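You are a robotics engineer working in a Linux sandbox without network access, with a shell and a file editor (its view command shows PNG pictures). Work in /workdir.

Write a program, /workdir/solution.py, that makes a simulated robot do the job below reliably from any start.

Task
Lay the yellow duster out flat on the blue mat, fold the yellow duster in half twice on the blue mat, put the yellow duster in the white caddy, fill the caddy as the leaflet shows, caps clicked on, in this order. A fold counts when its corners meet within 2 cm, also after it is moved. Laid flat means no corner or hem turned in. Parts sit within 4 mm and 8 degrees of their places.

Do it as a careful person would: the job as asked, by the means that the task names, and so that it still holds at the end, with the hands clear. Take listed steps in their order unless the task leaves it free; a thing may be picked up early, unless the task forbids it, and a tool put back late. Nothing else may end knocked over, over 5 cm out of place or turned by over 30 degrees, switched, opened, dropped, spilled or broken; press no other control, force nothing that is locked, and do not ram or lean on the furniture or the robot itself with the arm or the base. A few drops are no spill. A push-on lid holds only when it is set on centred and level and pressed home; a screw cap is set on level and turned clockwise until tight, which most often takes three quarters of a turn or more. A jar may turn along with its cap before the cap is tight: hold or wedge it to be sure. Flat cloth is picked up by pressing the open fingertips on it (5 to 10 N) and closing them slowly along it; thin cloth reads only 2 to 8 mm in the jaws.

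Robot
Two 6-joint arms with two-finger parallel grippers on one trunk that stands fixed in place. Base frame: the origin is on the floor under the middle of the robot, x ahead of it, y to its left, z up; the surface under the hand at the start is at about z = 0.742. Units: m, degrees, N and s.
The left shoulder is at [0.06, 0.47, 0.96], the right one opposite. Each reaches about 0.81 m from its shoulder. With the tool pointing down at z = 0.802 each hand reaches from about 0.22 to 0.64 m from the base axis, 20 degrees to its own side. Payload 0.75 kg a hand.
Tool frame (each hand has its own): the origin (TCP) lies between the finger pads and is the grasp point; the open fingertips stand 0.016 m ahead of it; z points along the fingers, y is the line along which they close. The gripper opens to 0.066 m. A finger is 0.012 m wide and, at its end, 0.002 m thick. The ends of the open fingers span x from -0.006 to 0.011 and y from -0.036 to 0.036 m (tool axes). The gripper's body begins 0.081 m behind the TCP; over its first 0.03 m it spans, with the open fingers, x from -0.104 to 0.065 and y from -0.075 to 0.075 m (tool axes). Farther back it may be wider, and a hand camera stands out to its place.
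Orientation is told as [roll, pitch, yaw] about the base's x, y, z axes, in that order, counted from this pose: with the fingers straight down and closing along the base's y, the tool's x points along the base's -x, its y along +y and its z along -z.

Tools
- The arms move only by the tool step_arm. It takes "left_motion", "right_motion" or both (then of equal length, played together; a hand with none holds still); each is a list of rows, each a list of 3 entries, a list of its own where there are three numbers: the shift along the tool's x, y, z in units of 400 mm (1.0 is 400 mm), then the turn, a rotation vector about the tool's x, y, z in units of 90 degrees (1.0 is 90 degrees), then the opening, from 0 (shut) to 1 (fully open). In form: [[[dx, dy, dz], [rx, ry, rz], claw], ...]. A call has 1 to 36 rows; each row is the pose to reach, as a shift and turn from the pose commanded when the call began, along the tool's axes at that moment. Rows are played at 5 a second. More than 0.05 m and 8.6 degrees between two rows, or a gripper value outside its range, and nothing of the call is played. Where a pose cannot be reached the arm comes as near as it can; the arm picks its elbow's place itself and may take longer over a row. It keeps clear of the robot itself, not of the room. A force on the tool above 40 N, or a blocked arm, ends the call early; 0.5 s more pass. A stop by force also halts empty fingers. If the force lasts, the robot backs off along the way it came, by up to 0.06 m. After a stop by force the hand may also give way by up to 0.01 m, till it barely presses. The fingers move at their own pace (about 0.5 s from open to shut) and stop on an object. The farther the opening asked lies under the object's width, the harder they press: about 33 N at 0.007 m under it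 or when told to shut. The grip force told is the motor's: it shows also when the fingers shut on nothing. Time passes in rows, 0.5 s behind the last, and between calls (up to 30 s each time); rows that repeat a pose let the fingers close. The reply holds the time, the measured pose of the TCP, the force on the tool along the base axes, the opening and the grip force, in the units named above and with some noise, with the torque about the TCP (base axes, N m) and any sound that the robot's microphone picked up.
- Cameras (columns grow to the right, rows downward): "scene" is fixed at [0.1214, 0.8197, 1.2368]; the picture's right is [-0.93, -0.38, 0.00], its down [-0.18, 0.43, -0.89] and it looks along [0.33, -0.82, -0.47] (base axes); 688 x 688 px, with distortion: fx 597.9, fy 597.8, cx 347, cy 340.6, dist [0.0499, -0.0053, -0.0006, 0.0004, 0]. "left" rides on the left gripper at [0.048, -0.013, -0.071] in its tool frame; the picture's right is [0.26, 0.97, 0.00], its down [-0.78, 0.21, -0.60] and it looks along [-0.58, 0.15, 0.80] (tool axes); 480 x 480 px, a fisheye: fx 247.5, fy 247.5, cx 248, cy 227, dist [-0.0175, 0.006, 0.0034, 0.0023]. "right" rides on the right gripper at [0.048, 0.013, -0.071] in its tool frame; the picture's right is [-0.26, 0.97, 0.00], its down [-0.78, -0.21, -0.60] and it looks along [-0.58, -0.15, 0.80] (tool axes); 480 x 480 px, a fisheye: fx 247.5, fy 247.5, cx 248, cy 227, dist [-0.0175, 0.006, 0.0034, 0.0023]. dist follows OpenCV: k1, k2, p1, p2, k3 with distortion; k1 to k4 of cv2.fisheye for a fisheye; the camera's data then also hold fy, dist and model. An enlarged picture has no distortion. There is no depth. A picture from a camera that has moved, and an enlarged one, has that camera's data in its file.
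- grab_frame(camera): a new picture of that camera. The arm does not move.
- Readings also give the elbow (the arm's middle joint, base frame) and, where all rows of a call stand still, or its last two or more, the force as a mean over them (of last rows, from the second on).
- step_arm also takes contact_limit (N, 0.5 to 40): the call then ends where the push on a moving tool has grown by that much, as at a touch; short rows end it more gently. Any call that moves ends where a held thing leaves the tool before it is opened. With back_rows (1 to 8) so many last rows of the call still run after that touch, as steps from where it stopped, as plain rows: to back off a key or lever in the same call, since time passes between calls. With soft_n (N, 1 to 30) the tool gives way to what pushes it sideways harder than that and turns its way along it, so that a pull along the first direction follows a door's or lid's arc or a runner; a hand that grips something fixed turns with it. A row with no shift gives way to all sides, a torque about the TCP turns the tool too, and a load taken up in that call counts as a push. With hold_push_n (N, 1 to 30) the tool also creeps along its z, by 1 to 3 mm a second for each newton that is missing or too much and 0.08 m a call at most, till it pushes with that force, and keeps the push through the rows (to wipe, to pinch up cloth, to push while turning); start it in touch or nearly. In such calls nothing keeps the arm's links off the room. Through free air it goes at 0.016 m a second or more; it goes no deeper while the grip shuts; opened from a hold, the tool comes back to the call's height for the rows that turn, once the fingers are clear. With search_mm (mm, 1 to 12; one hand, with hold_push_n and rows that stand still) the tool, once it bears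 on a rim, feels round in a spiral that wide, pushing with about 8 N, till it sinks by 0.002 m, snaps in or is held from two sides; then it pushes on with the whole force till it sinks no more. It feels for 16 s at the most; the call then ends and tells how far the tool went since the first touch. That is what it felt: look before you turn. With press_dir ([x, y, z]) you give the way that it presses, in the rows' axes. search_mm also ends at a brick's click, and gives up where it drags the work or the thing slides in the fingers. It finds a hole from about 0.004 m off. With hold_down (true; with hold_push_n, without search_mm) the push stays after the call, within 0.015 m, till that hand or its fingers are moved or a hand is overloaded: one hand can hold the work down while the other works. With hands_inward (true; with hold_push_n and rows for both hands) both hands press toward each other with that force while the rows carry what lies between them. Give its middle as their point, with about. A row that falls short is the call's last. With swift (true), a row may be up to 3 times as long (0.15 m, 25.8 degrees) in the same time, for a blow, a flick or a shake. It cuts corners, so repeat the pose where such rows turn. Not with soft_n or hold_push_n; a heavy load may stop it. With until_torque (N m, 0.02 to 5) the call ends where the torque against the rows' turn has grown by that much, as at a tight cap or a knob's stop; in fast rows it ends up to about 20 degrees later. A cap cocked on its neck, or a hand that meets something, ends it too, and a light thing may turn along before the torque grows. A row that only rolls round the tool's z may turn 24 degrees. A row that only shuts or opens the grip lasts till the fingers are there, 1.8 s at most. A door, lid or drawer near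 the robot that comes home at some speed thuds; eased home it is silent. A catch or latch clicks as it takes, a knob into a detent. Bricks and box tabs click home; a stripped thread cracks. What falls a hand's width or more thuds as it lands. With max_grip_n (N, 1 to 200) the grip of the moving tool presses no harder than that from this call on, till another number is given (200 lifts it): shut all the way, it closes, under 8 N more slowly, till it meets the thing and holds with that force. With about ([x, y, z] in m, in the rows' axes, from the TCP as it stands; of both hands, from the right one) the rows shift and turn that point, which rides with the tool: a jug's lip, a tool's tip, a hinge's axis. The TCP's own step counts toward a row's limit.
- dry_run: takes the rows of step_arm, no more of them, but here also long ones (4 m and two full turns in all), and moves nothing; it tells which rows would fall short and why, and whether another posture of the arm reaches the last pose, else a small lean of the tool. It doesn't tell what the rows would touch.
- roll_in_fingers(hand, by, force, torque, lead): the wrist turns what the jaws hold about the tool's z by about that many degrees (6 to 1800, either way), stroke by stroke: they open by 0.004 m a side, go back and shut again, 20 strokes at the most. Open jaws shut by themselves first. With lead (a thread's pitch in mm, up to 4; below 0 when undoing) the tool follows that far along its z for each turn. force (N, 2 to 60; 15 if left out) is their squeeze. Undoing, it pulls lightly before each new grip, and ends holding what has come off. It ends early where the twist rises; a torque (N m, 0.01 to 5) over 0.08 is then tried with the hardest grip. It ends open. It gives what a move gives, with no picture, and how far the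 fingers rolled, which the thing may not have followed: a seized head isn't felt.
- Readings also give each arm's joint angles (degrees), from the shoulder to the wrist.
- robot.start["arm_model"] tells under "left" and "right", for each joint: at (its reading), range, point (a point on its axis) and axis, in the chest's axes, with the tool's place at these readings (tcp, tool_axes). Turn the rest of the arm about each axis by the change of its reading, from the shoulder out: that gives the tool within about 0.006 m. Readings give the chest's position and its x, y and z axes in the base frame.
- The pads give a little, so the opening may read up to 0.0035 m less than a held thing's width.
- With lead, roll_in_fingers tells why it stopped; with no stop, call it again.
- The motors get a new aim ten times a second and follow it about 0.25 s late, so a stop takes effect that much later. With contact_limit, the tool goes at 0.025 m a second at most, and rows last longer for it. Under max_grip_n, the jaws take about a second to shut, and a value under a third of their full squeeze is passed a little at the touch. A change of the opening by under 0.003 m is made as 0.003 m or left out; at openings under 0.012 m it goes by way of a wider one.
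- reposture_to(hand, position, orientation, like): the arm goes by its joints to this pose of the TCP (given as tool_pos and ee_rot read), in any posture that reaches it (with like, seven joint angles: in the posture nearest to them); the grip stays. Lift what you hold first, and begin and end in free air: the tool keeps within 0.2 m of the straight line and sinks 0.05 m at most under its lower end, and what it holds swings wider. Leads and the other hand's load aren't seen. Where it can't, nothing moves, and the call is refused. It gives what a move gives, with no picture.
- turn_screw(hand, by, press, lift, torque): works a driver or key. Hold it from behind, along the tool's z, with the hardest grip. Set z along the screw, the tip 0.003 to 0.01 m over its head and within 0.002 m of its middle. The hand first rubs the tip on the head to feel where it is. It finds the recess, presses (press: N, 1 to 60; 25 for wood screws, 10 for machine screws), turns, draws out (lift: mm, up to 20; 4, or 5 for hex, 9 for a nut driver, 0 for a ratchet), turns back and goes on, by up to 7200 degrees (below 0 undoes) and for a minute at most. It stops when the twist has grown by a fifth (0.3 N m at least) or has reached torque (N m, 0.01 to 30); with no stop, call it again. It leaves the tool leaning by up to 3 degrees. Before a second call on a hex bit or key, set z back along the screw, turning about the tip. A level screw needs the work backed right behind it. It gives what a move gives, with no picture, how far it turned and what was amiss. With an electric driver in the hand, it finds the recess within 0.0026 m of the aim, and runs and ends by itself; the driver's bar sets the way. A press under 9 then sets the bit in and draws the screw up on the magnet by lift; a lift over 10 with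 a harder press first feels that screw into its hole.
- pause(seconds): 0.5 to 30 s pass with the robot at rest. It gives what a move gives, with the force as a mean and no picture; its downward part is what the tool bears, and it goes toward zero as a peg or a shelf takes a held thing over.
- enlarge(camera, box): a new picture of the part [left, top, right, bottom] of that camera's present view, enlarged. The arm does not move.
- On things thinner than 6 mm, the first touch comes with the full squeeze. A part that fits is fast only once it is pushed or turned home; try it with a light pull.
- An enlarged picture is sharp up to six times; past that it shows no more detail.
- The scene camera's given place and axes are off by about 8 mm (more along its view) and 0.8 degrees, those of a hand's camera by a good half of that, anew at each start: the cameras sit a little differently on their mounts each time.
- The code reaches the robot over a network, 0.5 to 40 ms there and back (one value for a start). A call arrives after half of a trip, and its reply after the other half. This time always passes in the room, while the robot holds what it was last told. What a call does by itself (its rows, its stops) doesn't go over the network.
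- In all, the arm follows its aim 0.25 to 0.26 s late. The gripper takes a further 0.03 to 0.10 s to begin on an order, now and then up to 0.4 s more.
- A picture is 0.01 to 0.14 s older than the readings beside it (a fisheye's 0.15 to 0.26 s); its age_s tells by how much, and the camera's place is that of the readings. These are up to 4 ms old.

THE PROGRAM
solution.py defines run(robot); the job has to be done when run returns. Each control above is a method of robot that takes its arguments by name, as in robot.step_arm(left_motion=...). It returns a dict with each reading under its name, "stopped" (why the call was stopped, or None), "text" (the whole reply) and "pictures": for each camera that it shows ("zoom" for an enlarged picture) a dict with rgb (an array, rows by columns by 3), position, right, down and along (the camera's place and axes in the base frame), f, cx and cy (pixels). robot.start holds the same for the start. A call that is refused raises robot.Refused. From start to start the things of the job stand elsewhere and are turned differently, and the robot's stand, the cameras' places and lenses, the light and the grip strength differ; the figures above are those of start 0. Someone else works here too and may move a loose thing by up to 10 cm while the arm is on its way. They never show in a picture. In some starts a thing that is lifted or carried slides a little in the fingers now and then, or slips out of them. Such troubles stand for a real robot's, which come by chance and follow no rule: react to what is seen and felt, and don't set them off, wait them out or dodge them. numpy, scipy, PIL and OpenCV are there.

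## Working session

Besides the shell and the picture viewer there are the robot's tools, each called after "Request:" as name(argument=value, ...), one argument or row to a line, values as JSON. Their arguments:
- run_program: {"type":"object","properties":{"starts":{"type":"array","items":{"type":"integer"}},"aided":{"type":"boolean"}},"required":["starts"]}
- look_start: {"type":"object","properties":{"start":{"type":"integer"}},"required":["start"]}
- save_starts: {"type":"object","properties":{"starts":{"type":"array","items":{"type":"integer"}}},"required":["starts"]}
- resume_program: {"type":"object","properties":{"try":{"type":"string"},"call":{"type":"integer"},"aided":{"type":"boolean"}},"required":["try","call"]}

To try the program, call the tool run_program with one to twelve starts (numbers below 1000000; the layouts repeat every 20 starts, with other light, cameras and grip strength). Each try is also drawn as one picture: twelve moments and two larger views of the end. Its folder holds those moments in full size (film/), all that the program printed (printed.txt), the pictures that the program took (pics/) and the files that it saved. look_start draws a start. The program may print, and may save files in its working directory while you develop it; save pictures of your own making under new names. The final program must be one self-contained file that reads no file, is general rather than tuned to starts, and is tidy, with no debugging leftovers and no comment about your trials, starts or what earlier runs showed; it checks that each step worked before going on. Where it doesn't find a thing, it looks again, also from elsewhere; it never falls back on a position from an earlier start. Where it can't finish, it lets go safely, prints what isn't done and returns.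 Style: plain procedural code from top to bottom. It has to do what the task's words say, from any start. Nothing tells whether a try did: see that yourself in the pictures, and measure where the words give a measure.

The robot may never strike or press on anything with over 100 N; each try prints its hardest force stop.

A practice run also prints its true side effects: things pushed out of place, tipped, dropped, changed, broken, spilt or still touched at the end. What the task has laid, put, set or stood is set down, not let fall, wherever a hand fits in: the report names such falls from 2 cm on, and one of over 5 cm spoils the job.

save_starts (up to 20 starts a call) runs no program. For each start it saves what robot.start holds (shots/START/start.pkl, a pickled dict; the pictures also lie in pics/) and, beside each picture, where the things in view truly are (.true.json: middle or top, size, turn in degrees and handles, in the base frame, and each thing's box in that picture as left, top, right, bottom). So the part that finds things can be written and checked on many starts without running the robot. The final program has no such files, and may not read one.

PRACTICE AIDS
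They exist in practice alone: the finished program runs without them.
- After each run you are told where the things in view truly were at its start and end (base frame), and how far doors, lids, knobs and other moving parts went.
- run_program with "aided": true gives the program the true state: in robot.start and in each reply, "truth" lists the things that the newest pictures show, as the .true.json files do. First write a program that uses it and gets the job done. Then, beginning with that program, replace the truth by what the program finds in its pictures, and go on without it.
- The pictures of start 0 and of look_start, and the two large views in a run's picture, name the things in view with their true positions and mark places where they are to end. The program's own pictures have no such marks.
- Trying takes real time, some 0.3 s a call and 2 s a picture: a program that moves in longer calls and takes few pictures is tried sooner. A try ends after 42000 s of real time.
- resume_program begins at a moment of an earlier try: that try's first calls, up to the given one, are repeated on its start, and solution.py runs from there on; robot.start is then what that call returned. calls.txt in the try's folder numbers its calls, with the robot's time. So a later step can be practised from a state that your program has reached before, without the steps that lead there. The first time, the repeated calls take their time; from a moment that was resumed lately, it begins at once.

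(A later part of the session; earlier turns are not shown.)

Request:
run_program(
  starts=[5520,5521,5522,5523,5524,5526,5528,5529,5532,5537,5538,5550],
  aided=true,
)

```text
start 5520: the program ran to its end; ended at 967 s after 687 calls; force stops 0; side effects: none; picture: runs/045_start5520/film.png
truly, at the start (base frame, m): yellow duster middle [0.327, 0.369, 0.758], its own corners [[0.385, 0.414, 0.741], [0.435, 0.328, 0.741], [0.224, 0.361, 0.745], [0.305, 0.459, 0.746]], 26% lying open; blue mat top [0.466, 0.01, 0.742], turned -90.0 degrees; white caddy top [0.419, -0.325, 0.745], turned -90.0 degrees; screen mist bottle middle [0.575, 0.375, 0.79], turned 123.0 degrees; swab tube middle [0.727, 0.25, 0.781], turned -96.0 degrees; lens brush middle [0.638, 0.394, 0.783], turned -24.0 degrees; air blower middle [0.509, 0.355, 0.797], turned -179.0 degrees; bottle cap middle [0.666, 0.273, 0.755], turned -170.0 degrees; tube cap middle [0.523, 0.292, 0.747], turned -34.0 degrees; white caddy middle [0.456, -0.325, 0.755], turned -90.0 degrees
truly, at the end (base frame, m): yellow duster middle [0.417, -0.315, 0.75], its own corners [[0.337, -0.243, 0.749], [0.355, -0.235, 0.747], [0.334, -0.253, 0.751], [0.341, -0.235, 0.746]], 26% lying open; blue mat top [0.466, 0.01, 0.742], turned -90.0 degrees; white caddy top [0.419, -0.325, 0.745], turned -90.0 degrees; screen mist bottle middle [0.575, 0.375, 0.79], turned 123.0 degrees; swab tube middle [0.727, 0.25, 0.781], turned -96.0 degrees; lens brush middle [0.638, 0.394, 0.783], turned -24.0 degrees; air blower middle [0.509, 0.355, 0.797], turned -179.0 degrees; bottle cap middle [0.666, 0.273, 0.755], turned -170.0 degrees; tube cap middle [0.523, 0.292, 0.747], turned -34.0 degrees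; green plug middle [0.312, -0.52, 0.745], turned -90.0 degrees; white caddy middle [0.456, -0.325, 0.755], turned -90.0 degrees; orange plug middle [0.315, -0.565, 0.744], turned -90.0 degrees; green lead middle [0.446, -0.52, 0.742]; orange lead middle [0.446, -0.565, 0.742]; yellow plug middle [0.314, -0.61, 0.745], turned -90.0 degrees; yellow lead middle [0.446, -0.61, 0.742]
Stopped: time. Not in place: duster, bottle, tube, brush, blower, bottle cap, tube cap.

start 5521: the program ran to its end; ended at 926 s after 618 calls; force stops 0; side effects: none; picture: runs/045_start5521/film.png
truly, at the start (base frame, m): yellow duster middle [0.426, 0.451, 0.761], its own corners [[0.469, 0.486, 0.741], [0.521, 0.429, 0.743], [0.393, 0.472, 0.794], [0.363, 0.538, 0.742]], 19% lying open; blue mat top [0.566, 0.11, 0.742], turned -90.0 degrees; white caddy top [0.519, -0.225, 0.745], turned -90.0 degrees; screen mist bottle middle [0.572, 0.397, 0.79], turned 58.0 degrees; swab tube middle [0.649, 0.429, 0.781], turned -156.0 degrees; lens brush middle [0.647, 0.492, 0.783], turned -173.0 degrees; air blower middle [0.758, 0.528, 0.797], turned -164.0 degrees; bottle cap middle [0.671, 0.367, 0.755], turned 152.0 degrees; tube cap middle [0.742, 0.429, 0.747], turned -61.0 degrees; white caddy middle [0.556, -0.225, 0.755], turned -90.0 degrees
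truly, at the end (base frame, m): yellow duster middle [0.519, 0.064, 0.745], its own corners [[0.665, -0.077, 0.743], [0.364, -0.087, 0.743], [0.366, 0.216, 0.751], [0.675, 0.219, 0.743]], 92% lying open; blue mat top [0.566, 0.11, 0.742], turned -90.0 degrees; white caddy top [0.519, -0.226, 0.745], turned -90.0 degrees; screen mist bottle middle [0.572, 0.397, 0.79], turned 58.0 degrees; swab tube middle [0.649, 0.429, 0.781], turned -156.0 degrees; lens brush middle [0.647, 0.492, 0.783], turned -173.0 degrees; air blower middle [0.758, 0.528, 0.797], turned -164.0 degrees; bottle cap middle [0.671, 0.367, 0.755], turned 152.0 degrees; tube cap middle [0.742, 0.429, 0.747], turned -61.0 degrees; green plug middle [0.412, -0.42, 0.745], turned -90.0 degrees; orange plug middle [0.414, -0.465, 0.744], turned -90.0 degrees; yellow plug middle [0.414, -0.51, 0.745], turned -90.0 degrees; green lead middle [0.546, -0.421, 0.742]; orange lead middle [0.546, -0.465, 0.742]; yellow lead middle [0.546, -0.51, 0.742]; white caddy middle [0.556, -0.226, 0.755], turned -90.0 degrees
Stopped: the duster does not lie flat. Not in place: duster, bottle, tube, brush, blower, bottle cap, tube cap.

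start 5522: the program ran to its end; ended at 866 s after 590 calls; force stops 0; side effects: none; picture: runs/045_start5522/film.png
truly, at the start (base frame, m): yellow duster middle [0.333, 0.437, 0.762], its own corners [[0.374, 0.48, 0.741], [0.429, 0.407, 0.744], [0.313, 0.464, 0.794], [0.295, 0.524, 0.741]], 19% lying open; blue mat top [0.466, 0.11, 0.742], turned -90.0 degrees; white caddy top [0.419, -0.225, 0.745], turned -90.0 degrees; screen mist bottle middle [0.646, 0.475, 0.79], turned 6.0 degrees; swab tube middle [0.575, 0.372, 0.781], turned 16.0 degrees; lens brush middle [0.633, 0.334, 0.783], turned 28.0 degrees; air blower middle [0.488, 0.477, 0.797], turned 88.0 degrees; bottle cap middle [0.544, 0.458, 0.755], turned -107.0 degrees; tube cap middle [0.505, 0.374, 0.747], turned -125.0 degrees; white caddy middle [0.456, -0.225, 0.755], turned -90.0 degrees
truly, at the end (base frame, m): yellow duster middle [0.416, -0.217, 0.75], its own corners [[0.356, -0.136, 0.75], [0.356, -0.147, 0.746], [0.336, -0.147, 0.749], [0.346, -0.123, 0.746]], 29% lying open; blue mat top [0.466, 0.11, 0.742], turned -90.0 degrees; white caddy top [0.419, -0.225, 0.745], turned -90.0 degrees; screen mist bottle middle [0.646, 0.475, 0.79], turned 6.0 degrees; swab tube middle [0.575, 0.372, 0.781], turned 16.0 degrees; lens brush middle [0.633, 0.334, 0.783], turned 28.0 degrees; air blower middle [0.488, 0.477, 0.797], turned 88.0 degrees; bottle cap middle [0.544, 0.458, 0.755], turned -107.0 degrees; tube cap middle [0.505, 0.374, 0.747], turned -125.0 degrees; green plug middle [0.312, -0.42, 0.745], turned -90.0 degrees; orange plug middle [0.314, -0.465, 0.744], turned -90.0 degrees; yellow plug middle [0.314, -0.51, 0.745], turned -90.0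 degrees; green lead middle [0.446, -0.421, 0.742]; orange lead middle [0.446, -0.465, 0.742]; yellow lead middle [0.446, -0.51, 0.742]; white caddy middle [0.456, -0.225, 0.755], turned -90.0 degrees
Stopped: time. Not in place: duster, bottle, tube, brush, blower, bottle cap, tube cap.

start 5523: the program ran to its end; ended at 927 s after 596 calls; force stops 0; side effects: none; picture: runs/045_start5523/film.png
truly, at the start (base frame, m): yellow duster middle [0.422, 0.28, 0.762], its own corners [[0.469, 0.311, 0.741], [0.525, 0.252, 0.741], [0.407, 0.3, 0.795], [0.402, 0.372, 0.741]], 20% lying open; blue mat top [0.566, -0.04, 0.742], turned -90.0 degrees; white caddy top [0.519, -0.375, 0.745], turned -90.0 degrees; screen mist bottle middle [0.756, 0.314, 0.79], turned -126.0 degrees; swab tube middle [0.642, 0.286, 0.781], turned -137.0 degrees; lens brush middle [0.555, 0.211, 0.783], turned -132.0 degrees; air blower middle [0.572, 0.415, 0.797], turned -18.0 degrees; bottle cap middle [0.634, 0.339, 0.755], turned -23.0 degrees; tube cap middle [0.559, 0.297, 0.747], turned -67.0 degrees
truly, at the end (base frame, m): yellow duster middle [0.518, -0.046, 0.744], its own corners [[0.665, 0.113, 0.747], [0.673, -0.204, 0.746], [0.362, -0.201, 0.75], [0.376, 0.095, 0.743]], 96% lying open; blue mat top [0.566, -0.04, 0.742], turned -90.0 degrees; white caddy top [0.519, -0.375, 0.745], turned -90.0 degrees; screen mist bottle middle [0.756, 0.314, 0.79], turned -126.0 degrees; swab tube middle [0.642, 0.286, 0.781], turned -137.0 degrees; lens brush middle [0.555, 0.211, 0.783], turned -132.0 degrees; air blower middle [0.572, 0.415, 0.797], turned -18.0 degrees; bottle cap middle [0.634, 0.339, 0.755], turned -23.0 degrees; tube cap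 middle [0.559, 0.297, 0.747], turned -67.0 degrees; green plug middle [0.412, -0.57, 0.745], turned -90.0 degrees; white caddy middle [0.556, -0.375, 0.755], turned -90.0 degrees; orange plug middle [0.414, -0.615, 0.744], turned -90.0 degrees; yellow plug middle [0.414, -0.66, 0.745], turned -90.0 degrees; green lead middle [0.546, -0.571, 0.742]; orange lead middle [0.546, -0.615, 0.742]
Stopped: the duster does not lie flat. Not in place: duster, bottle, tube, brush, blower, bottle cap, tube cap.

start 5524: the program ran to its end; ended at 848 s after 520 calls; force stops 0; side effects: none; picture: runs/045_start5524/film.png
truly, at the start (base frame, m): yellow duster middle [0.377, 0.344, 0.763], its own corners [[0.417, 0.397, 0.741], [0.472, 0.322, 0.741], [0.353, 0.367, 0.794], [0.338, 0.428, 0.741]], 18% lying open; blue mat top [0.516, 0.01, 0.742], turned -90.0 degrees; white caddy top [0.469, -0.325, 0.745], turned -90.0 degrees; screen mist bottle middle [0.608, 0.275, 0.79], turned 16.0 degrees; swab tube middle [0.449, 0.261, 0.781], turned 13.0 degrees; lens brush middle [0.52, 0.33, 0.783], turned -29.0 degrees; air blower middle [0.712, 0.345, 0.797], turned 56.0 degrees; bottle cap middle [0.636, 0.366, 0.755], turned 69.0 degrees; tube cap middle [0.582, 0.41, 0.747], turned -145.0 degrees; white caddy middle [0.506, -0.325, 0.755], turned -90.0 degrees
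truly, at the end (base frame, m): yellow duster middle [0.397, -0.032, 0.749], its own corners [[0.305, 0.041, 0.749], [0.326, 0.043, 0.743], [0.344, 0.04, 0.755], [0.326, 0.045, 0.746]], 26% lying open; blue mat top [0.516, 0.01, 0.742], turned -90.0 degrees; white caddy top [0.469, -0.325, 0.745], turned -90.0 degrees; screen mist bottle middle [0.608, 0.275, 0.79], turned 16.0 degrees; swab tube middle [0.449, 0.261, 0.781], turned 13.0 degrees; lens brush middle [0.52, 0.33, 0.783], turned -29.0 degrees; air blower middle [0.712, 0.345, 0.797], turned 56.0 degrees; bottle cap middle [0.636, 0.366, 0.755], turned 69.0 degrees; tube cap middle [0.582, 0.41, 0.747], turned -145.0 degrees; green plug middle [0.362, -0.52, 0.745], turned -90.0 degrees; orange plug middle [0.364, -0.565, 0.744], turned -90.0 degrees; white caddy middle [0.506, -0.325, 0.755], turned -90.0 degrees; yellow plug middle [0.364, -0.61, 0.745], turned -90.0 degrees; green lead middle [0.496, -0.521, 0.742]; orange lead middle [0.496, -0.565, 0.742]; yellow lead middle [0.496, -0.61, 0.742]
Stopped: time. Not in place: duster, bottle, tube, brush, blower, bottle cap, tube cap.

start 5526: the program ran to its end; ended at 905 s after 578 calls; force stops 0; side effects: none; picture: runs/045_start5526/film.png
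truly, at the start (base frame, m): yellow duster middle [0.377, 0.298, 0.763], its own corners [[0.417, 0.361, 0.741], [0.469, 0.269, 0.741], [0.351, 0.322, 0.791], [0.288, 0.343, 0.741]], 20% lying open; blue mat top [0.516, -0.04, 0.742], turned -90.0 degrees; white caddy top [0.469, -0.375, 0.745], turned -90.0 degrees; screen mist bottle middle [0.701, 0.258, 0.79], turned -175.0 degrees; swab tube middle [0.556, 0.229, 0.781], turned -33.0 degrees; lens brush middle [0.522, 0.295, 0.783], turned -158.0 degrees; air blower middle [0.624, 0.234, 0.797], turned -145.0 degrees; bottle cap middle [0.701, 0.357, 0.755], turned 58.0 degrees; tube cap middle [0.592, 0.299, 0.747], turned -160.0 degrees; white caddy middle [0.506, -0.375, 0.755], turned -90.0 degrees
truly, at the end (base frame, m): yellow duster middle [0.476, -0.053, 0.744], its own corners [[0.318, 0.104, 0.75], [0.318, -0.211, 0.743], [0.634, -0.21, 0.747], [0.628, 0.099, 0.745]], 98% lying open; blue mat top [0.516, -0.04, 0.742], turned -90.0 degrees; white caddy top [0.469, -0.375, 0.745], turned -90.0 degrees; screen mist bottle middle [0.701, 0.258, 0.79], turned -175.0 degrees; swab tube middle [0.556, 0.229, 0.781], turned -33.0 degrees; lens brush middle [0.522, 0.295, 0.783], turned -158.0 degrees; air blower middle [0.624, 0.234, 0.797], turned -145.0 degrees; bottle cap middle [0.701, 0.357, 0.755], turned 58.0 degrees; tube cap middle [0.592, 0.299, 0.747], turned -160.0 degrees; green plug middle [0.362, -0.57, 0.745], turned -90.0 degrees; white caddy middle [0.506, -0.375, 0.755], turned -90.0 degrees; orange plug middle [0.364, -0.615, 0.744], turned -90.0 degrees; green lead middle [0.496, -0.571, 0.742]; yellow plug middle [0.364, -0.66, 0.745], turned -90.0 degrees; orange lead middle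 [0.496, -0.615, 0.742]; yellow lead middle [0.496, -0.66, 0.742]
Stopped: the duster does not lie flat. Not in place: duster, bottle, tube, brush, blower, bottle cap, tube cap.

start 5528: the program ran to its end; ended at 904 s after 556 calls; force stops 0; side effects: none; picture: runs/045_start5528/film.png
truly, at the start (base frame, m): yellow duster middle [0.329, 0.267, 0.76], its own corners [[0.38, 0.299, 0.741], [0.428, 0.242, 0.743], [0.284, 0.29, 0.787], [0.293, 0.365, 0.741]], 20% lying open; blue mat top [0.466, -0.09, 0.742], turned -90.0 degrees; white caddy top [0.419, -0.425, 0.745], turned -90.0 degrees; screen mist bottle middle [0.674, 0.309, 0.79], turned 121.0 degrees; swab tube middle [0.469, 0.2, 0.781], turned 88.0 degrees; lens brush middle [0.621, 0.323, 0.783], turned -102.0 degrees; air blower middle [0.604, 0.249, 0.797], turned 89.0 degrees; bottle cap middle [0.714, 0.254, 0.755], turned -151.0 degrees; tube cap middle [0.583, 0.164, 0.747], turned -101.0 degrees; white caddy middle [0.456, -0.425, 0.755], turned -90.0 degrees
truly, at the end (base frame, m): yellow duster middle [0.448, -0.092, 0.744], its own corners [[0.612, -0.247, 0.743], [0.297, -0.247, 0.743], [0.291, 0.063, 0.752], [0.592, 0.066, 0.755]], 97% lying open; blue mat top [0.466, -0.09, 0.742], turned -90.0 degrees; white caddy top [0.419, -0.425, 0.745], turned -90.0 degrees; screen mist bottle middle [0.674, 0.309, 0.79], turned 121.0 degrees; swab tube middle [0.469, 0.2, 0.781], turned 88.0 degrees; lens brush middle [0.621, 0.323, 0.783], turned -102.0 degrees; air blower middle [0.604, 0.249, 0.797], turned 89.0 degrees; bottle cap middle [0.714, 0.254, 0.755], turned -151.0 degrees; tube cap middle [0.583, 0.164, 0.747], turned -101.0 degrees;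 white caddy middle [0.456, -0.425, 0.755], turned -90.0 degrees; green plug middle [0.312, -0.62, 0.745], turned -90.0 degrees; green lead middle [0.446, -0.62, 0.742]; orange plug middle [0.315, -0.665, 0.744], turned -90.0 degrees; orange lead middle [0.446, -0.665, 0.742]; yellow plug middle [0.314, -0.71, 0.745], turned -90.0 degrees; yellow lead middle [0.446, -0.71, 0.742]
Stopped: the duster does not lie flat. Not in place: duster, bottle, tube, brush, blower, bottle cap, tube cap.

start 5529: the program ran to its end; ended at 900 s after 618 calls; force stops 0; side effects: none; picture: runs/045_start5529/film.png
truly, at the start (base frame, m): yellow duster middle [0.384, 0.365, 0.762], its own corners [[0.45, 0.443, 0.742], [0.481, 0.326, 0.741], [0.329, 0.384, 0.778], [0.327, 0.454, 0.741]], 21% lying open; blue mat top [0.516, 0.01, 0.742], turned -90.0 degrees; white caddy top [0.469, -0.325, 0.745], turned -90.0 degrees; screen mist bottle middle [0.621, 0.29, 0.79], turned 157.0 degrees; swab tube middle [0.716, 0.288, 0.781], turned 123.0 degrees; lens brush middle [0.511, 0.352, 0.783], turned 109.0 degrees; air blower middle [0.696, 0.417, 0.797], turned 129.0 degrees; bottle cap middle [0.605, 0.409, 0.755], turned 113.0 degrees; tube cap middle [0.543, 0.305, 0.747], turned -71.0 degrees; white caddy middle [0.506, -0.325, 0.755], turned -90.0 degrees
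truly, at the end (base frame, m): yellow duster middle [0.46, -0.312, 0.752], its own corners [[0.373, -0.237, 0.749], [0.373, -0.243, 0.746], [0.394, -0.237, 0.748], [0.375, -0.268, 0.75]], 26% lying open; blue mat top [0.516, 0.01, 0.742], turned -90.0 degrees; white caddy top [0.469, -0.325, 0.745], turned -90.0 degrees; screen mist bottle middle [0.621, 0.29, 0.79], turned 157.0 degrees; swab tube middle [0.716, 0.288, 0.781], turned 123.0 degrees; lens brush middle [0.511, 0.352, 0.783], turned 109.0 degrees; air blower middle [0.696, 0.417, 0.797], turned 129.0 degrees; bottle cap middle [0.605, 0.409, 0.755], turned 113.0 degrees; tube cap middle [0.543, 0.305, 0.747], turned -71.0 degrees; green plug middle [0.362, -0.52, 0.745], turned -90.0 degrees; orange plug middle [0.365, -0.565, 0.744], turned -90.0 degrees; white caddy middle [0.506, -0.325, 0.755], turned -90.0 degrees; green lead middle [0.496, -0.52, 0.742]; yellow plug middle [0.364, -0.61, 0.745], turned -90.0 degrees; orange lead middle [0.496, -0.565, 0.742]; yellow lead middle [0.496, -0.61, 0.742]
Stopped: time. Not in place: duster, bottle, tube, brush, blower, bottle cap, tube cap.

start 5532: the program ran to its end; ended at 964 s after 641 calls; force stops 0; side effects: none; picture: runs/045_start5532/film.png
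truly, at the start (base frame, m): yellow duster middle [0.324, 0.448, 0.757], its own corners [[0.375, 0.491, 0.741], [0.434, 0.437, 0.741], [0.258, 0.448, 0.741], [0.286, 0.546, 0.741]], 26% lying open; blue mat top [0.466, 0.11, 0.742], turned -90.0 degrees; white caddy top [0.419, -0.225, 0.745], turned -90.0 degrees; screen mist bottle middle [0.476, 0.442, 0.79], turned -44.0 degrees; swab tube middle [0.631, 0.5, 0.781], turned 171.0 degrees; lens brush middle [0.702, 0.44, 0.783], turned -3.0 degrees; air blower middle [0.565, 0.443, 0.797], turned -157.0 degrees; bottle cap middle [0.733, 0.329, 0.755], turned 178.0 degrees; tube cap middle [0.553, 0.359, 0.747], turned -178.0 degrees; white caddy middle [0.456, -0.225, 0.755], turned -90.0 degrees
truly, at the end (base frame, m): yellow duster middle [0.417, -0.218, 0.75], its own corners [[0.341, -0.143, 0.746], [0.342, -0.138, 0.749], [0.342, -0.145, 0.757], [0.351, -0.148, 0.746]], 25% lying open; blue mat top [0.466, 0.11, 0.742], turned -90.0 degrees; white caddy top [0.419, -0.225, 0.745], turned -90.0 degrees; screen mist bottle middle [0.476, 0.442, 0.79], turned -44.0 degrees; swab tube middle [0.631, 0.5, 0.781], turned 171.0 degrees; lens brush middle [0.702, 0.44, 0.783], turned -3.0 degrees; air blower middle [0.565, 0.443, 0.797], turned -157.0 degrees; bottle cap middle [0.733, 0.329, 0.755], turned 178.0 degrees; tube cap middle [0.553, 0.359, 0.747], turned -178.0 degrees; green plug middle [0.312, -0.42, 0.745], turned -90.0 degrees; orange plug middle [0.314, -0.465, 0.744], turned -90.0 degrees; yellow plug middle [0.314, -0.51, 0.745], turned -90.0 degrees; green lead middle [0.446, -0.421, 0.742]; orange lead middle [0.446, -0.465, 0.742]; yellow lead middle [0.446, -0.51, 0.742]; white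 caddy middle [0.456, -0.225, 0.755], turned -90.0 degrees
Stopped: time. Not in place: duster, bottle, tube, brush, blower, bottle cap, tube cap.

start 5537: the program ran to its end; ended at 931 s after 622 calls; force stops 0; side effects: none; picture: runs/045_start5537/film.png
truly, at the start (base frame, m): yellow duster middle [0.367, 0.277, 0.766], its own corners [[0.42, 0.317, 0.741], [0.465, 0.242, 0.741], [0.327, 0.285, 0.802], [0.314, 0.368, 0.741]], 20% lying open; blue mat top [0.516, -0.04, 0.742], turned -90.0 degrees; white caddy top [0.469, -0.375, 0.745], turned -90.0 degrees; screen mist bottle middle [0.608, 0.233, 0.79], turned -59.0 degrees; swab tube middle [0.736, 0.234, 0.781], turned -174.0 degrees; lens brush middle [0.691, 0.311, 0.783], turned 100.0 degrees; air blower middle [0.528, 0.382, 0.797], turned 180.0 degrees; bottle cap middle [0.498, 0.298, 0.755], turned -40.0 degrees; tube cap middle [0.668, 0.263, 0.747], turned 102.0 degrees
truly, at the end (base frame, m): yellow duster middle [0.394, -0.036, 0.748], its own corners [[0.308, 0.035, 0.743], [0.314, 0.032, 0.746], [0.333, 0.036, 0.743], [0.319, 0.035, 0.743]], 27% lying open; blue mat top [0.516, -0.04, 0.742], turned -90.0 degrees; white caddy top [0.469, -0.375, 0.745], turned -90.0 degrees; screen mist bottle middle [0.608, 0.233, 0.79], turned -59.0 degrees; swab tube middle [0.736, 0.234, 0.781], turned -174.0 degrees; lens brush middle [0.691, 0.311, 0.783], turned 100.0 degrees; air blower middle [0.528, 0.382, 0.797], turned 180.0 degrees; bottle cap middle [0.498, 0.298, 0.755], turned -40.0 degrees; tube cap middle [0.668, 0.263, 0.747], turned 102.0 degrees; green plug middle [0.362, -0.57, 0.745], turned -90.0 degrees; white caddy middle [0.506, -0.375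, 0.755], turned -90.0 degrees; orange plug middle [0.364, -0.615, 0.744], turned -90.0 degrees; green lead middle [0.496, -0.571, 0.742]; yellow plug middle [0.364, -0.66, 0.745], turned -90.0 degrees; orange lead middle [0.496, -0.615, 0.742]; yellow lead middle [0.496, -0.66, 0.742]
Stopped: time. Not in place: duster, bottle, tube, brush, blower, bottle cap, tube cap.

start 5538: the program ran to its end; ended at 863 s after 573 calls; force stops 0; side effects: none; picture: runs/045_start5538/film.png
truly, at the start (base frame, m): yellow duster middle [0.383, 0.427, 0.762], its own corners [[0.428, 0.474, 0.741], [0.484, 0.411, 0.749], [0.354, 0.445, 0.794], [0.36, 0.485, 0.741]], 19% lying open; blue mat top [0.516, 0.06, 0.742], turned -90.0 degrees; white caddy top [0.469, -0.275, 0.745], turned -90.0 degrees; screen mist bottle middle [0.712, 0.445, 0.79], turned -162.0 degrees; swab tube middle [0.558, 0.332, 0.781], turned 174.0 degrees; lens brush middle [0.601, 0.416, 0.783], turned 165.0 degrees; air blower middle [0.519, 0.178, 0.799], turned 40.0 degrees; bottle cap middle [0.625, 0.319, 0.755], turned -180.0 degrees; tube cap middle [0.758, 0.378, 0.747], turned 131.0 degrees; white caddy middle [0.506, -0.275, 0.755], turned -90.0 degrees
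truly, at the end (base frame, m): yellow duster middle [0.397, 0.053, 0.752], its own corners [[0.296, 0.098, 0.749], [0.32, 0.133, 0.745], [0.323, 0.128, 0.744], [0.387, 0.11, 0.757]], 27% lying open; blue mat top [0.516, 0.06, 0.742], turned -90.0 degrees; white caddy top [0.469, -0.275, 0.745], turned -90.0 degrees; screen mist bottle middle [0.712, 0.445, 0.79], turned -162.0 degrees; swab tube middle [0.558, 0.332, 0.781], turned 174.0 degrees; lens brush middle [0.601, 0.416, 0.783], turned 165.0 degrees; air blower middle [0.466, 0.367, 0.797], turned 60.0 degrees; bottle cap middle [0.625, 0.319, 0.755], turned -180.0 degrees; tube cap middle [0.758, 0.378, 0.747], turned 131.0 degrees; green plug middle [0.362, -0.47, 0.745], turned -90.0 degrees; orange plug middle [0.364, -0.515, 0.744], turned -90.0 degrees; yellow plug middle [0.364, -0.56, 0.745], turned -90.0 degrees; green lead middle [0.496, -0.471, 0.742]; orange lead middle [0.496, -0.515, 0.742]; white caddy middle [0.506, -0.275, 0.755], turned -90.0 degrees; yellow lead middle [0.496, -0.56, 0.742]
Stopped: time. Not in place: duster, bottle, tube, brush, blower, bottle cap, tube cap.

start 5550: the program ran to its end; ended at 914 s after 544 calls; force stops 0; side effects: none; picture: runs/045_start5550/film.png
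truly, at the start (base frame, m): yellow duster middle [0.339, 0.316, 0.761], its own corners [[0.393, 0.376, 0.741], [0.432, 0.293, 0.742], [0.309, 0.338, 0.79], [0.257, 0.388, 0.741]], 19% lying open; blue mat top [0.466, 0.01, 0.742], turned -90.0 degrees; white caddy top [0.419, -0.325, 0.745], turned -90.0 degrees; screen mist bottle middle [0.544, 0.328, 0.79], turned 39.0 degrees; swab tube middle [0.539, 0.439, 0.781], turned -131.0 degrees; lens brush middle [0.731, 0.357, 0.783], turned 142.0 degrees; air blower middle [0.645, 0.288, 0.797], turned -89.0 degrees; bottle cap middle [0.459, 0.354, 0.755], turned 55.0 degrees; tube cap middle [0.663, 0.444, 0.747], turned -121.0 degrees; white caddy middle [0.456, -0.325, 0.755], turned -90.0 degrees
truly, at the end (base frame, m): yellow duster middle [0.442, 0.0, 0.744], its own corners [[0.292, -0.166, 0.746], [0.6, -0.143, 0.761], [0.59, 0.163, 0.743], [0.292, 0.139, 0.743]], 100% lying open; blue mat top [0.466, 0.01, 0.742], turned -90.0 degrees; white caddy top [0.419, -0.325, 0.745], turned -90.0 degrees; screen mist bottle middle [0.544, 0.328, 0.79], turned 39.0 degrees; swab tube middle [0.539, 0.439, 0.781], turned -131.0 degrees; lens brush middle [0.731, 0.357, 0.783], turned 142.0 degrees; air blower middle [0.645, 0.288, 0.797], turned -89.0 degrees; bottle cap middle [0.46, 0.354, 0.755], turned 56.0 degrees; tube cap middle [0.663, 0.444, 0.747], turned -121.0 degrees; green plug middle [0.312, -0.52, 0.745], turned -90.0 degrees; white caddy middle [0.456, -0.325, 0.755], turned -90.0 degrees; orange plug middle [0.314, -0.565, 0.744], turned -90.0 degrees; green lead middle [0.446, -0.521, 0.742]; orange lead middle [0.446, -0.565, 0.742]; yellow plug middle [0.314, -0.61, 0.745], turned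 -90.0 degrees; yellow lead middle [0.446, -0.61, 0.742]
Stopped: the duster does not lie flat. Not in place: duster, bottle, tube, brush, blower, bottle cap, tube cap.
```

```bash
cd /workdir && cat dev/stat19.py && python3 dev/stat19.py '045_*'
```

```text
import sys,glob,re,numpy as np
for d in sorted(glob.glob('/workdir/runs/'+sys.argv[1])):
    order=None; line=d.split('start')[-1]
    for l in open(d+'/dbg.txt'):
        t=re.match(r'\[(\d+) (\d+)s\] (.*)',l)
        if not t: continue
        n,s,r=t.groups()
        if r.startswith('ROUND'):
            v=eval(r[r.index('{'):]); line+='\n   r%s %s '%(r.split()[1],','.join('%g'%(x*1000 if abs(x)<.2 else x) if not isinstance(x,str) else x for x in v.values()))
        if r.startswith('ORDER'): order=eval(r[6:])
        if r.startswith("SIZE"): line+=re.search(r"(\[.*?\])",r)[1].replace(' ','')+' '
        if r.startswith('hem'): line+='b'+r.split()[-1]+' '
        if r.startswith('nip') and re.search(r'b\d+ (w\S+ )*$',line): line+='w'+'/'.join('%g'%round(float(x)*1000,1) for x in re.findall(r"\('\w', \d+, -?\d+, ([\d.]+)",r))+' '
        if r.startswith('VERDICT'): line+='-> '+r[8:]+'@'+s
        if r.startswith('wall'): line+='  '+r
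        m=re.match(r'T (\w+) ([\d.]+) (\[[^\]]*\]) (\[\[.*\]\])',r)
        if m and m[1] in('FLAT','FOLD1','ALIGNED','FOLD2','EVEN2','TRAY','NOPUT','END') and order:
            C=np.array(eval(m[4]))
            if m[1]=='FLAT': line+='F@%s %s '%(s,m[2]); continue
            C=C[order]; f=lambda v:'%d,%d'%(v[0],v[1])
            if m[1] in('FOLD1','ALIGNED'): line+='| %s %s %s '%(m[1][0],f(C[0]-C[1]),f(C[3]-C[2]))
            elif m[1]=='END': line+=' END=%d'%max(np.linalg.norm(a-b) for a in C for b in C)
            else: line+='| %s %s %s %s z%d =%d '%(m[1][0]+m[1][-1],f(C[0]-C[1]),f(C[2]-C[1]),f(C[3]-C[1]),np.ptp(C[:,2]),max(np.linalg.norm(a-b) for a in C for b in C))
    print(line)
5520
   r0 1,1 F@178 0.98 | F 30,-1 29,-2 [180,321] | A 5,-4 2,-5 [161,320] b8 w2.3/9 | F2 10,1 -2,12 14,14 z9 =21 [163,160] | E2 11,1 -17,7 -9,11 z4 =28 [175,163] -> False@290
   r1 2.5,1 F@447 0.98 | F 32,5 25,2 [177,322] | A 5,-7 3,-7 [161,327] b9 w2.3/9 | F2 7,-1 -3,0 18,11 z9 =23 [168,161] | E2 9,1 -18,0 -9,11 z7 =27 [176,164] -> False@550
   r2 1,1 F@747 0.97 | F 46,-2 30,0 [177,324] | A 5,-4 2,-5 [162,325] b7 w0/8.2 w0 | F2 16,0 -1,313 4,308 z3 =313 [165,312] b10 w0/8 w2.3 | F2 20,8 4,0 5,-12 z10 =26 [165,164] | E2 19,8 7,20 3,12 z5 =21 [167,163] | NT 20,9 6,13 -1,-5 z5 =25 [162,161] | TY 18,8 4,8 -4,-10 z5 =28 [165,162] -> False@964 END=28  wall 7593
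5521
   r0 1,1 F@195 0.98 | F 29,1 27,-2 [181,322] | A 4,-16 -10,-19 [164,324] b0 b4 b6 w8.8/0 w0 | F2 13,-10 13,313 11,294 z6 =323 [166,318] b16 b5 b7 w9.5/0 w0 | F2 14,-12 15,313 9,291 z5 =325 -> False@348
   r1 2.5,1 F@476 0.97 | F 29,2 41,-2 [182,319] | A 4,-5 2,-6 [165,323] b5 b7 w7.7/3.4 | F2 2,-8 10,5 17,5 z14 =24 [172,164] | E2 3,-8 4,4 5,4 z12 =17 [171,163] | TY 2,-8 4,2 10,3 z13 =18 [167,169] -> True@615 END=436  wall 7215
5522
   r0 1,1 F@197 0.98 | F 59,-15 27,-13 [191,327] | A 5,-7 -3,-6 [163,325] b4 b7 w8.6/2.7 | F2 18,-2 2,13 4,8 z9 =21 [165,166] | E2 18,-2 2,13 4,8 z8 =21 [169,167] | NT 18,-2 3,10 3,-4 z9 =19 [169,167] | TY 19,-5 1,7 -15,-29 z17 =44 [181,171] -> False@353
   r1 2.5,1 F@462 1.0 | F 28,11 40,11 [181,326] | A 3,-5 4,-6 [163,324] b4 b10 w8.6/2.3 | F2 10,-1 -16,4 -1,8 z8 =27 [177,161] -> False@555
   r2 1,1 F@703 0.98 | F 29,10 46,5 [180,322] | A 5,-6 -3,-10 [162,323] b6 w8.2/3.1 | F2 9,-7 -10,14 -16,3 z2 =28 [169,168] | E2 9,-7 -11,14 -15,8 z2 =29 [169,169] | NT 9,-7 -11,14 -15,8 z2 =29 [172,168] | TY 0,-11 -9,13 -20,-11 z4 =26 [175,177] -> False@864 END=26  wall 6796
5523
   r0 1,1 F@211 1.0 | F 30,-3 28,0 [181,324] | A 4,-6 -3,-5 [163,327] b3 b6 w2.8/8.4 | F2 14,7 -10,9 -17,-10 z8 =36 [177,166] -> False@307
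   r1 2.5,1 F@550 0.99 | F 54,-5 31,-6 [181,323] | A 0,-6 -2,-6 [163,327] b3 b7 w2.8/8.6 | F2 2,0 -12,7 -8,-2 z12 =15 [173,164] | E2 2,0 -13,7 -10,5 z8 =16 [174,162] -> False@660 END=437  wall 7327
5524
   r0 1,1 F@570 1.0 | F 31,19 67,12 [192,332] | A 31,19 67,12 -> False@612
   r1 2.5,1 F@749 0.98 | F 30,3 28,2 [181,321] | A 5,-5 -1,-8 [163,324] b7 w0/1.9 w1.9 | F2 21,2 21,4 39,-1 z12 =39 [170,163] | E2 21,2 21,4 39,-1 z12 =39 -> False@845 END=39  wall 6975
5526
   r0 1,1 F@185 0.97 | F 40,1 30,1 [179,322] | A 3,-5 1,-9 [162,327] b3 b7 w0/7.4 w2.9 | F2 4,-12 -38,-30 -34,-38 z10 =51 [194,172] -> False@289 END=445  wall 6824
5528
   r0 1,1 F@374 0.99 | F 28,0 23,10 [180,320] | A 4,-8 4,-3 [161,325] b2 b10 b6 w7.6/8.9 | F2 21,4 35,31 22,23 z16 =48 [181,180] -> False@488 END=446  wall 7856
5529
   r0 1,1 F@155 0.99 | F 33,-4 31,-4 [176,322] | A 8,-8 0,-11 [162,325] b6 w0/8.8 w1.6 | F2 13,17 -3,15 -7,5 z7 =24 [168,161] | E2 13,17 -4,15 -6,11 z8 =21 [170,161] | TY 12,11 -3,13 -6,7 z7 =19 [166,159] -> True@323
   r1 2.5,1 F@465 0.98 | F 26,0 29,-1 [180,322] | A 7,-5 4,-6 [164,326] b10 w2.3/7.9 | F2 33,16 -12,6 3,-7 z5 =46 [184,167] -> False@537
   r2 1,1 F@724 1.0 | F 32,0 28,0 [180,324] | A 4,-6 1,-6 [162,327] b5 b8 w3.2/8.6 | F2 32,10 4,3 6,-10 z5 =33 [164,163] | E2 33,10 -1,14 3,5 z3 =34 [165,164] | NT 33,10 0,13 0,-8 z3 =37 [165,162] | TY 21,6 0,6 2,-25 z4 =36 [165,173] -> True@898 END=36  wall 7002
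5532
   r0 1,1 F@234 1.0 | F 28,17 62,18 [190,331] | A 28,17 62,18 -> False@263
   r1 2.5,1 F@324 1.0 | F 33,3 31,-4 [179,323] | A -2,-3 -4,-7 [165,322] b0 b5 b7 w8.5/2.6 | F2 12,-2 0,0 14,3 z17 =20 [165,160] | E2 13,-1 -11,0 -8,3 z16 =26 [167,163] | TY 10,-1 -8,0 -1,-1 z17 =20 [166,168] -> True@489
   r2 1,1 F@818 1.0 | F 28,2 28,0 [180,321] | A 3,-6 -6,-9 [162,324] b4 b8 w7.8/2.2 | F2 12,1 2,2 4,0 z14 =16 [163,158] | E2 13,1 3,2 4,0 z10 =13 [166,158] | NT 13,1 3,2 2,-5 z10 =16 [165,161] | TY 10,-5 1,5 1,-2 z11 =14 [163,160] -> True@961 END=14  wall 7354
5537
   r0 1,1 F@186 0.98 | F 25,2 29,1 [181,324] | A 4,-7 1,-7 [163,325] b7 w2.4/8 | F2 13,-1 11,2 4,-16 z4 =19 [159,165] | E2 12,-3 9,8 2,-3 z4 =13 [159,166] | NT 11,-3 9,7 1,-6 z4 =15 [158,165] | NT 11,-4 8,8 1,-6 z4 =15 [159,167] | NT 11,-4 8,7 1,-7 z4 =15 [159,167] -> False@344
   r1 2.5,1 F@517 1.0 | F 62,-16 27,-18 [190,331] | A 7,-6 -2,-7 [162,328] b7 w2.4/8.8 | F2 50,23 -1,0 -5,-28 z8 =75 [178,174] -> False@614
   r2 1,1 F@836 0.98 | F 25,3 28,2 [180,322] | A 5,-6 -1,-6 [164,328] b8 w2.4/7 | F2 14,1 -11,0 -5,-4 z3 =25 [171,164] | E2 14,1 -11,0 -5,-3 z3 =25 [174,163] -> False@929 END=25  wall 7529
5538
   r0 1,1 F@208 0.97 | F 29,5 27,5 [182,321] | A 4,-6 1,-6 [163,323] b5 b7 w4.6/1.9 | F2 -151,67 -33,78 -144,69 z9 =165 -> False@297
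   r1 2.5,1 F@720 0.98 | F 50,16 45,10 [182,327] | A 22,-5 -23,-19 [166,334] b0 b0 b0 b4 w7.1/0 w2.4 | F2 65,-17 -3,5 -26,-31 z13 =92 [185,161] -> False@861 END=92  wall 6481
5550
   r0 2.5,1 F@299 0.99 | F 15,-17 26,-1 [178,320] | A -10,-10 2,-9 [162,324] b17 b8 w0.4/8.6 w10.5 | F2 -68,-15 6,33 -81,-32 z13 =109 -> False@388 END=444  wall 7889
```

```bash
cd /workdir; ls runs | awk -F_ '{print $1}' | uniq -c | tr '\n' ' '; ls dev
```

```text
      1 002       4 003       3 004       4 005       6 006       1 007       1 008      12 009      12 010       1 011       1 012       1 013       1 014       1 015       1 016       1 017       1 018       1 019       1 020       1 021       1 022       1 023       1 024       1 025       1 026       6 027       4 028       3 029       4 030       4 031       4 032      12 033       8 034      12 035       1 036       1 037       1 038       1 039      12 040      12 041      12 042      12 043      12 044      12 045 __pycache__
an1.py
an10.py
an11.py
an12.py
an13.py
an14.py
an15.py
an16.py
an17.py
an2.py
an20.py
an21.py
an3.py
an4.py
an5.py
an6.py
an7.py
an8.py
an9.py
c1.py
c2.py
cal1.pkl
cam0.py
chk1.py
chk2.py
d.sh
devtools.py
e10.py
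e11.py
e12.py
e13.py
e14.py
e15.py
e16.py
e17.py
e18.py
e2.py
e3.py
e4.py
e5.py
e6.py
e7.py
e8.py
e9.py
ed.py
edgetest.py
edgetest2.py
flatshow.py
kin0.py
lib0.py
lint.py
m1.py
m10.py
m11.py
m14.py
m15.py
m16.py
m17.py
m2.py
m3.py
m4.py
m5.py
m6.py
m7.py
m8.py
m9.py
mock.py
nips.py
old_classical.txt
old_pushback.txt
old_shovel.txt
old_tent.txt
old_twist.txt
p1.py
p2.py
p3.py
p4.py
p5.py
p6.py
p7.py
p8.py
pk1.py
pk2.py
pk3.py
pk4.py
pk5.py
pk6.py
ply0.py
ply1.py
plyshow.py
pm.py
queue.txt
servo.npy
sheet_end.py
show_tag.py
sol.py
src_026
src_028
src_032
src_034
src_035
src_035b
src_036a
src_038
src_039
src_040
src_040b
src_041
src_043
src_044
stat15.py
stat15b.py
stat16.py
stat17.py
stat18.py
stat19.py
stat20.py
stat21.py
stat22.py
stat23.py
stat24.py
stat25.py
stat26.py
t1.py
t2.py
t3.py
t4.py
t5.py
t6.py
t7.py
t8.py
t9.py
turned.py
zs.py
```

```bash
cd /workdir && grep -h "heel" runs/045_*/dbg.txt | head -80; cat dev/stat22.py
```

```text
[160 232s] heel 0.5 wish 4.0 z 0.6
[163 235s] heel 6.5 wish 4.0 z 1.5
[166 239s] heel 5.0 wish 4.0 z 1.2
[344 494s] heel 3.7 wish 4.7 z 1.4
[554 801s] heel 6.5 wish 3.5 z 1.1
[557 804s] heel -3.5 wish 3.5 z -0.1
[560 807s] heel -2.5 wish 3.5 z -0.0
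[583 839s] heel 2.5 wish 5.0 z 1.1
[586 842s] heel 3.0 wish 5.0 z 1.6
[589 844s] heel 6.2 wish 5.0 z 1.7
[195 278s] heel -3.7 wish 3.0 z -3.2
[198 280s] heel 8.0 wish 3.0 z -1.6
[201 283s] heel 3.7 wish 3.0 z -2.4
[237 325s] heel -1.2 wish 3.5 z -2.6
[240 327s] heel 7.0 wish 3.5 z -0.6
[243 330s] heel 1.2 wish 3.5 z -2.4
[376 530s] heel -8.0 wish 3.5 z -3.8
[379 534s] heel 5.5 wish 3.5 z -1.9
[382 538s] heel 5.0 wish 3.5 z -2.1
[184 267s] heel 5.5 wish 3.7 z 1.6
[188 270s] heel 1.0 wish 3.7 z 1.5
[192 274s] heel 5.7 wish 3.7 z 1.6
[365 527s] heel 2.0 wish 5.0 z 1.5
[369 531s] heel 6.7 wish 5.0 z 1.5
[372 534s] heel 3.2 wish 5.0 z 1.4
[519 766s] heel 3.2 wish 3.0 z 1.6
[192 286s] heel 4.7 wish 3.2 z 1.8
[404 615s] heel 4.2 wish 3.7 z 1.8
[489 805s] heel 4.0 wish 3.5 z 2.3
[168 251s] heel 1.7 wish 3.5 z 1.4
[171 254s] heel 2.2 wish 3.5 z 1.5
[292 456s] heel 5.2 wish 3.0 z 1.0
[296 461s] heel 0.0 wish 3.0 z 0.4
[299 465s] heel 5.5 wish 3.0 z 2.0
[162 229s] heel 4.0 wish 3.0 z 2.5
[350 513s] heel 1.0 wish 5.0 z 0.9
[353 515s] heel 5.5 wish 5.0 z 2.3
[528 781s] heel 4.0 wish 4.0 z 1.9
[267 398s] heel 0.7 wish 3.7 z 0.8
[270 400s] heel 9.2 wish 3.7 z 2.0
[273 403s] heel 4.5 wish 3.7 z 1.2
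[581 879s] heel 2.2 wish 4.0 z 1.0
[585 882s] heel 4.5 wish 4.0 z 1.0
[162 237s] heel 3.5 wish 3.5 z 1.2
[404 588s] heel -0.2 wish 3.7 z -0.1
[407 591s] heel 10.0 wish 3.7 z 2.4
[410 593s] heel 5.7 wish 3.7 z 1.1
[592 893s] heel 0.0 wish 4.0 z 0.1
[595 895s] heel 5.0 wish 4.0 z 1.3
[183 271s] heel -3.0 wish 3.7 z -2.5
[186 274s] heel 6.0 wish 3.7 z -1.6
[189 277s] heel 2.0 wish 3.7 z -1.5
[544 822s] heel -1.2 wish 3.0 z -2.1
[547 824s] heel 3.2 wish 3.0 z -1.6
[225 354s] heel -3.7 wish 4.0 z -2.4
[228 357s] heel 4.7 wish 4.0 z -1.0
import sys,glob,os,re
sys.path.insert(0,'/workdir/dev')
from sol import *
rows=[]
for pat in sys.argv[1:]:
 for d in sorted(glob.glob('/workdir/runs/'+pat)):
    log,views=load_run(os.path.basename(d)); load_truth(log); txt=open(d+'/dbg.txt').read().split('\n')
    byn={l['n']:l for l in log}; hem=None; order=None; last=None
    for i,l in enumerate(txt):
        t=re.match(r'\[(\d+) (\d+)s\] (.*)',l)
        if not t: continue
        n,s,r=t.groups(); n=int(n)
        if r.startswith('ORDER'): order=eval(r[6:])
        m=re.match(r'T (\w+) ([\d.]+) (\[[^\]]*\]) (\[\[.*\]\])',r)
        if m and order and m[1]=='ALIGNED': last=np.array(eval(m[4]))[order]/1000
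        if r.startswith('hem'):
            hem=np.array([float(x) for x in re.search(r'\[(.*?)\]',r)[1].split()]); bare=int(r.split()[-1])
        if r.startswith('nip') and hem is not None:
            inner=OTHER[far_hand()]; outer=far_hand(); out=[]
            k=n
            while 'max_grip_n' in byn[k]['kw']: k-=1
            for j in (k-2,k,n):
                take_readings(byn[j]); p,R=pose(inner); heel=p+R@[.008,0,.016]; out.append(heel)
            roll=np.degrees(np.arcsin(R[2,1])); lean=np.degrees(np.arccos(-R[2,2]))
            po,Ro=pose(outer); c=po+Ro@TIP
            F=next((re.match(r'.*T FOLD2 ([\d.]+) (\[[^\]]*\]) (\[\[.*\]\])',x) for x in txt[i:] if 'T FOLD2' in x),None); C=np.array(eval(F[3]))[order]
            midB=(last[1]+last[2])/2; midT=(last[0]+last[3])/2
            rows.append((width(inner)*1000,'%s %s w%.1f lean %.0f roll %+.1f bare %2d heel-B %+.1f %+.1f %+.1f heel-T %+.1f z %+.1f %+.1f | yN-B %+.1f yN-T %+.1f yC-B %+.1f wC %.1f| %s %s %s =%d'%(d[-4:],inner[0],width(inner)*1000,lean,roll,bare,*[(h[0]-hem[0])*1000 for h in out],(out[2][0]-hem[0])*1000-bare,(out[1][2]-MAT_Z)*1000,(out[2][2]-MAT_Z)*1000,(out[2][1]-midB[1])*1000,(out[2][1]-midT[1])*1000,(c[1]-midB[1])*1000,width(outer)*1000,*[(C[a]-C[1])[:2] for a in (0,2,3)],max(norm(a-b) for a in C for b in C))))
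            hem=None
for w,r in sorted(rows): print(r)
```

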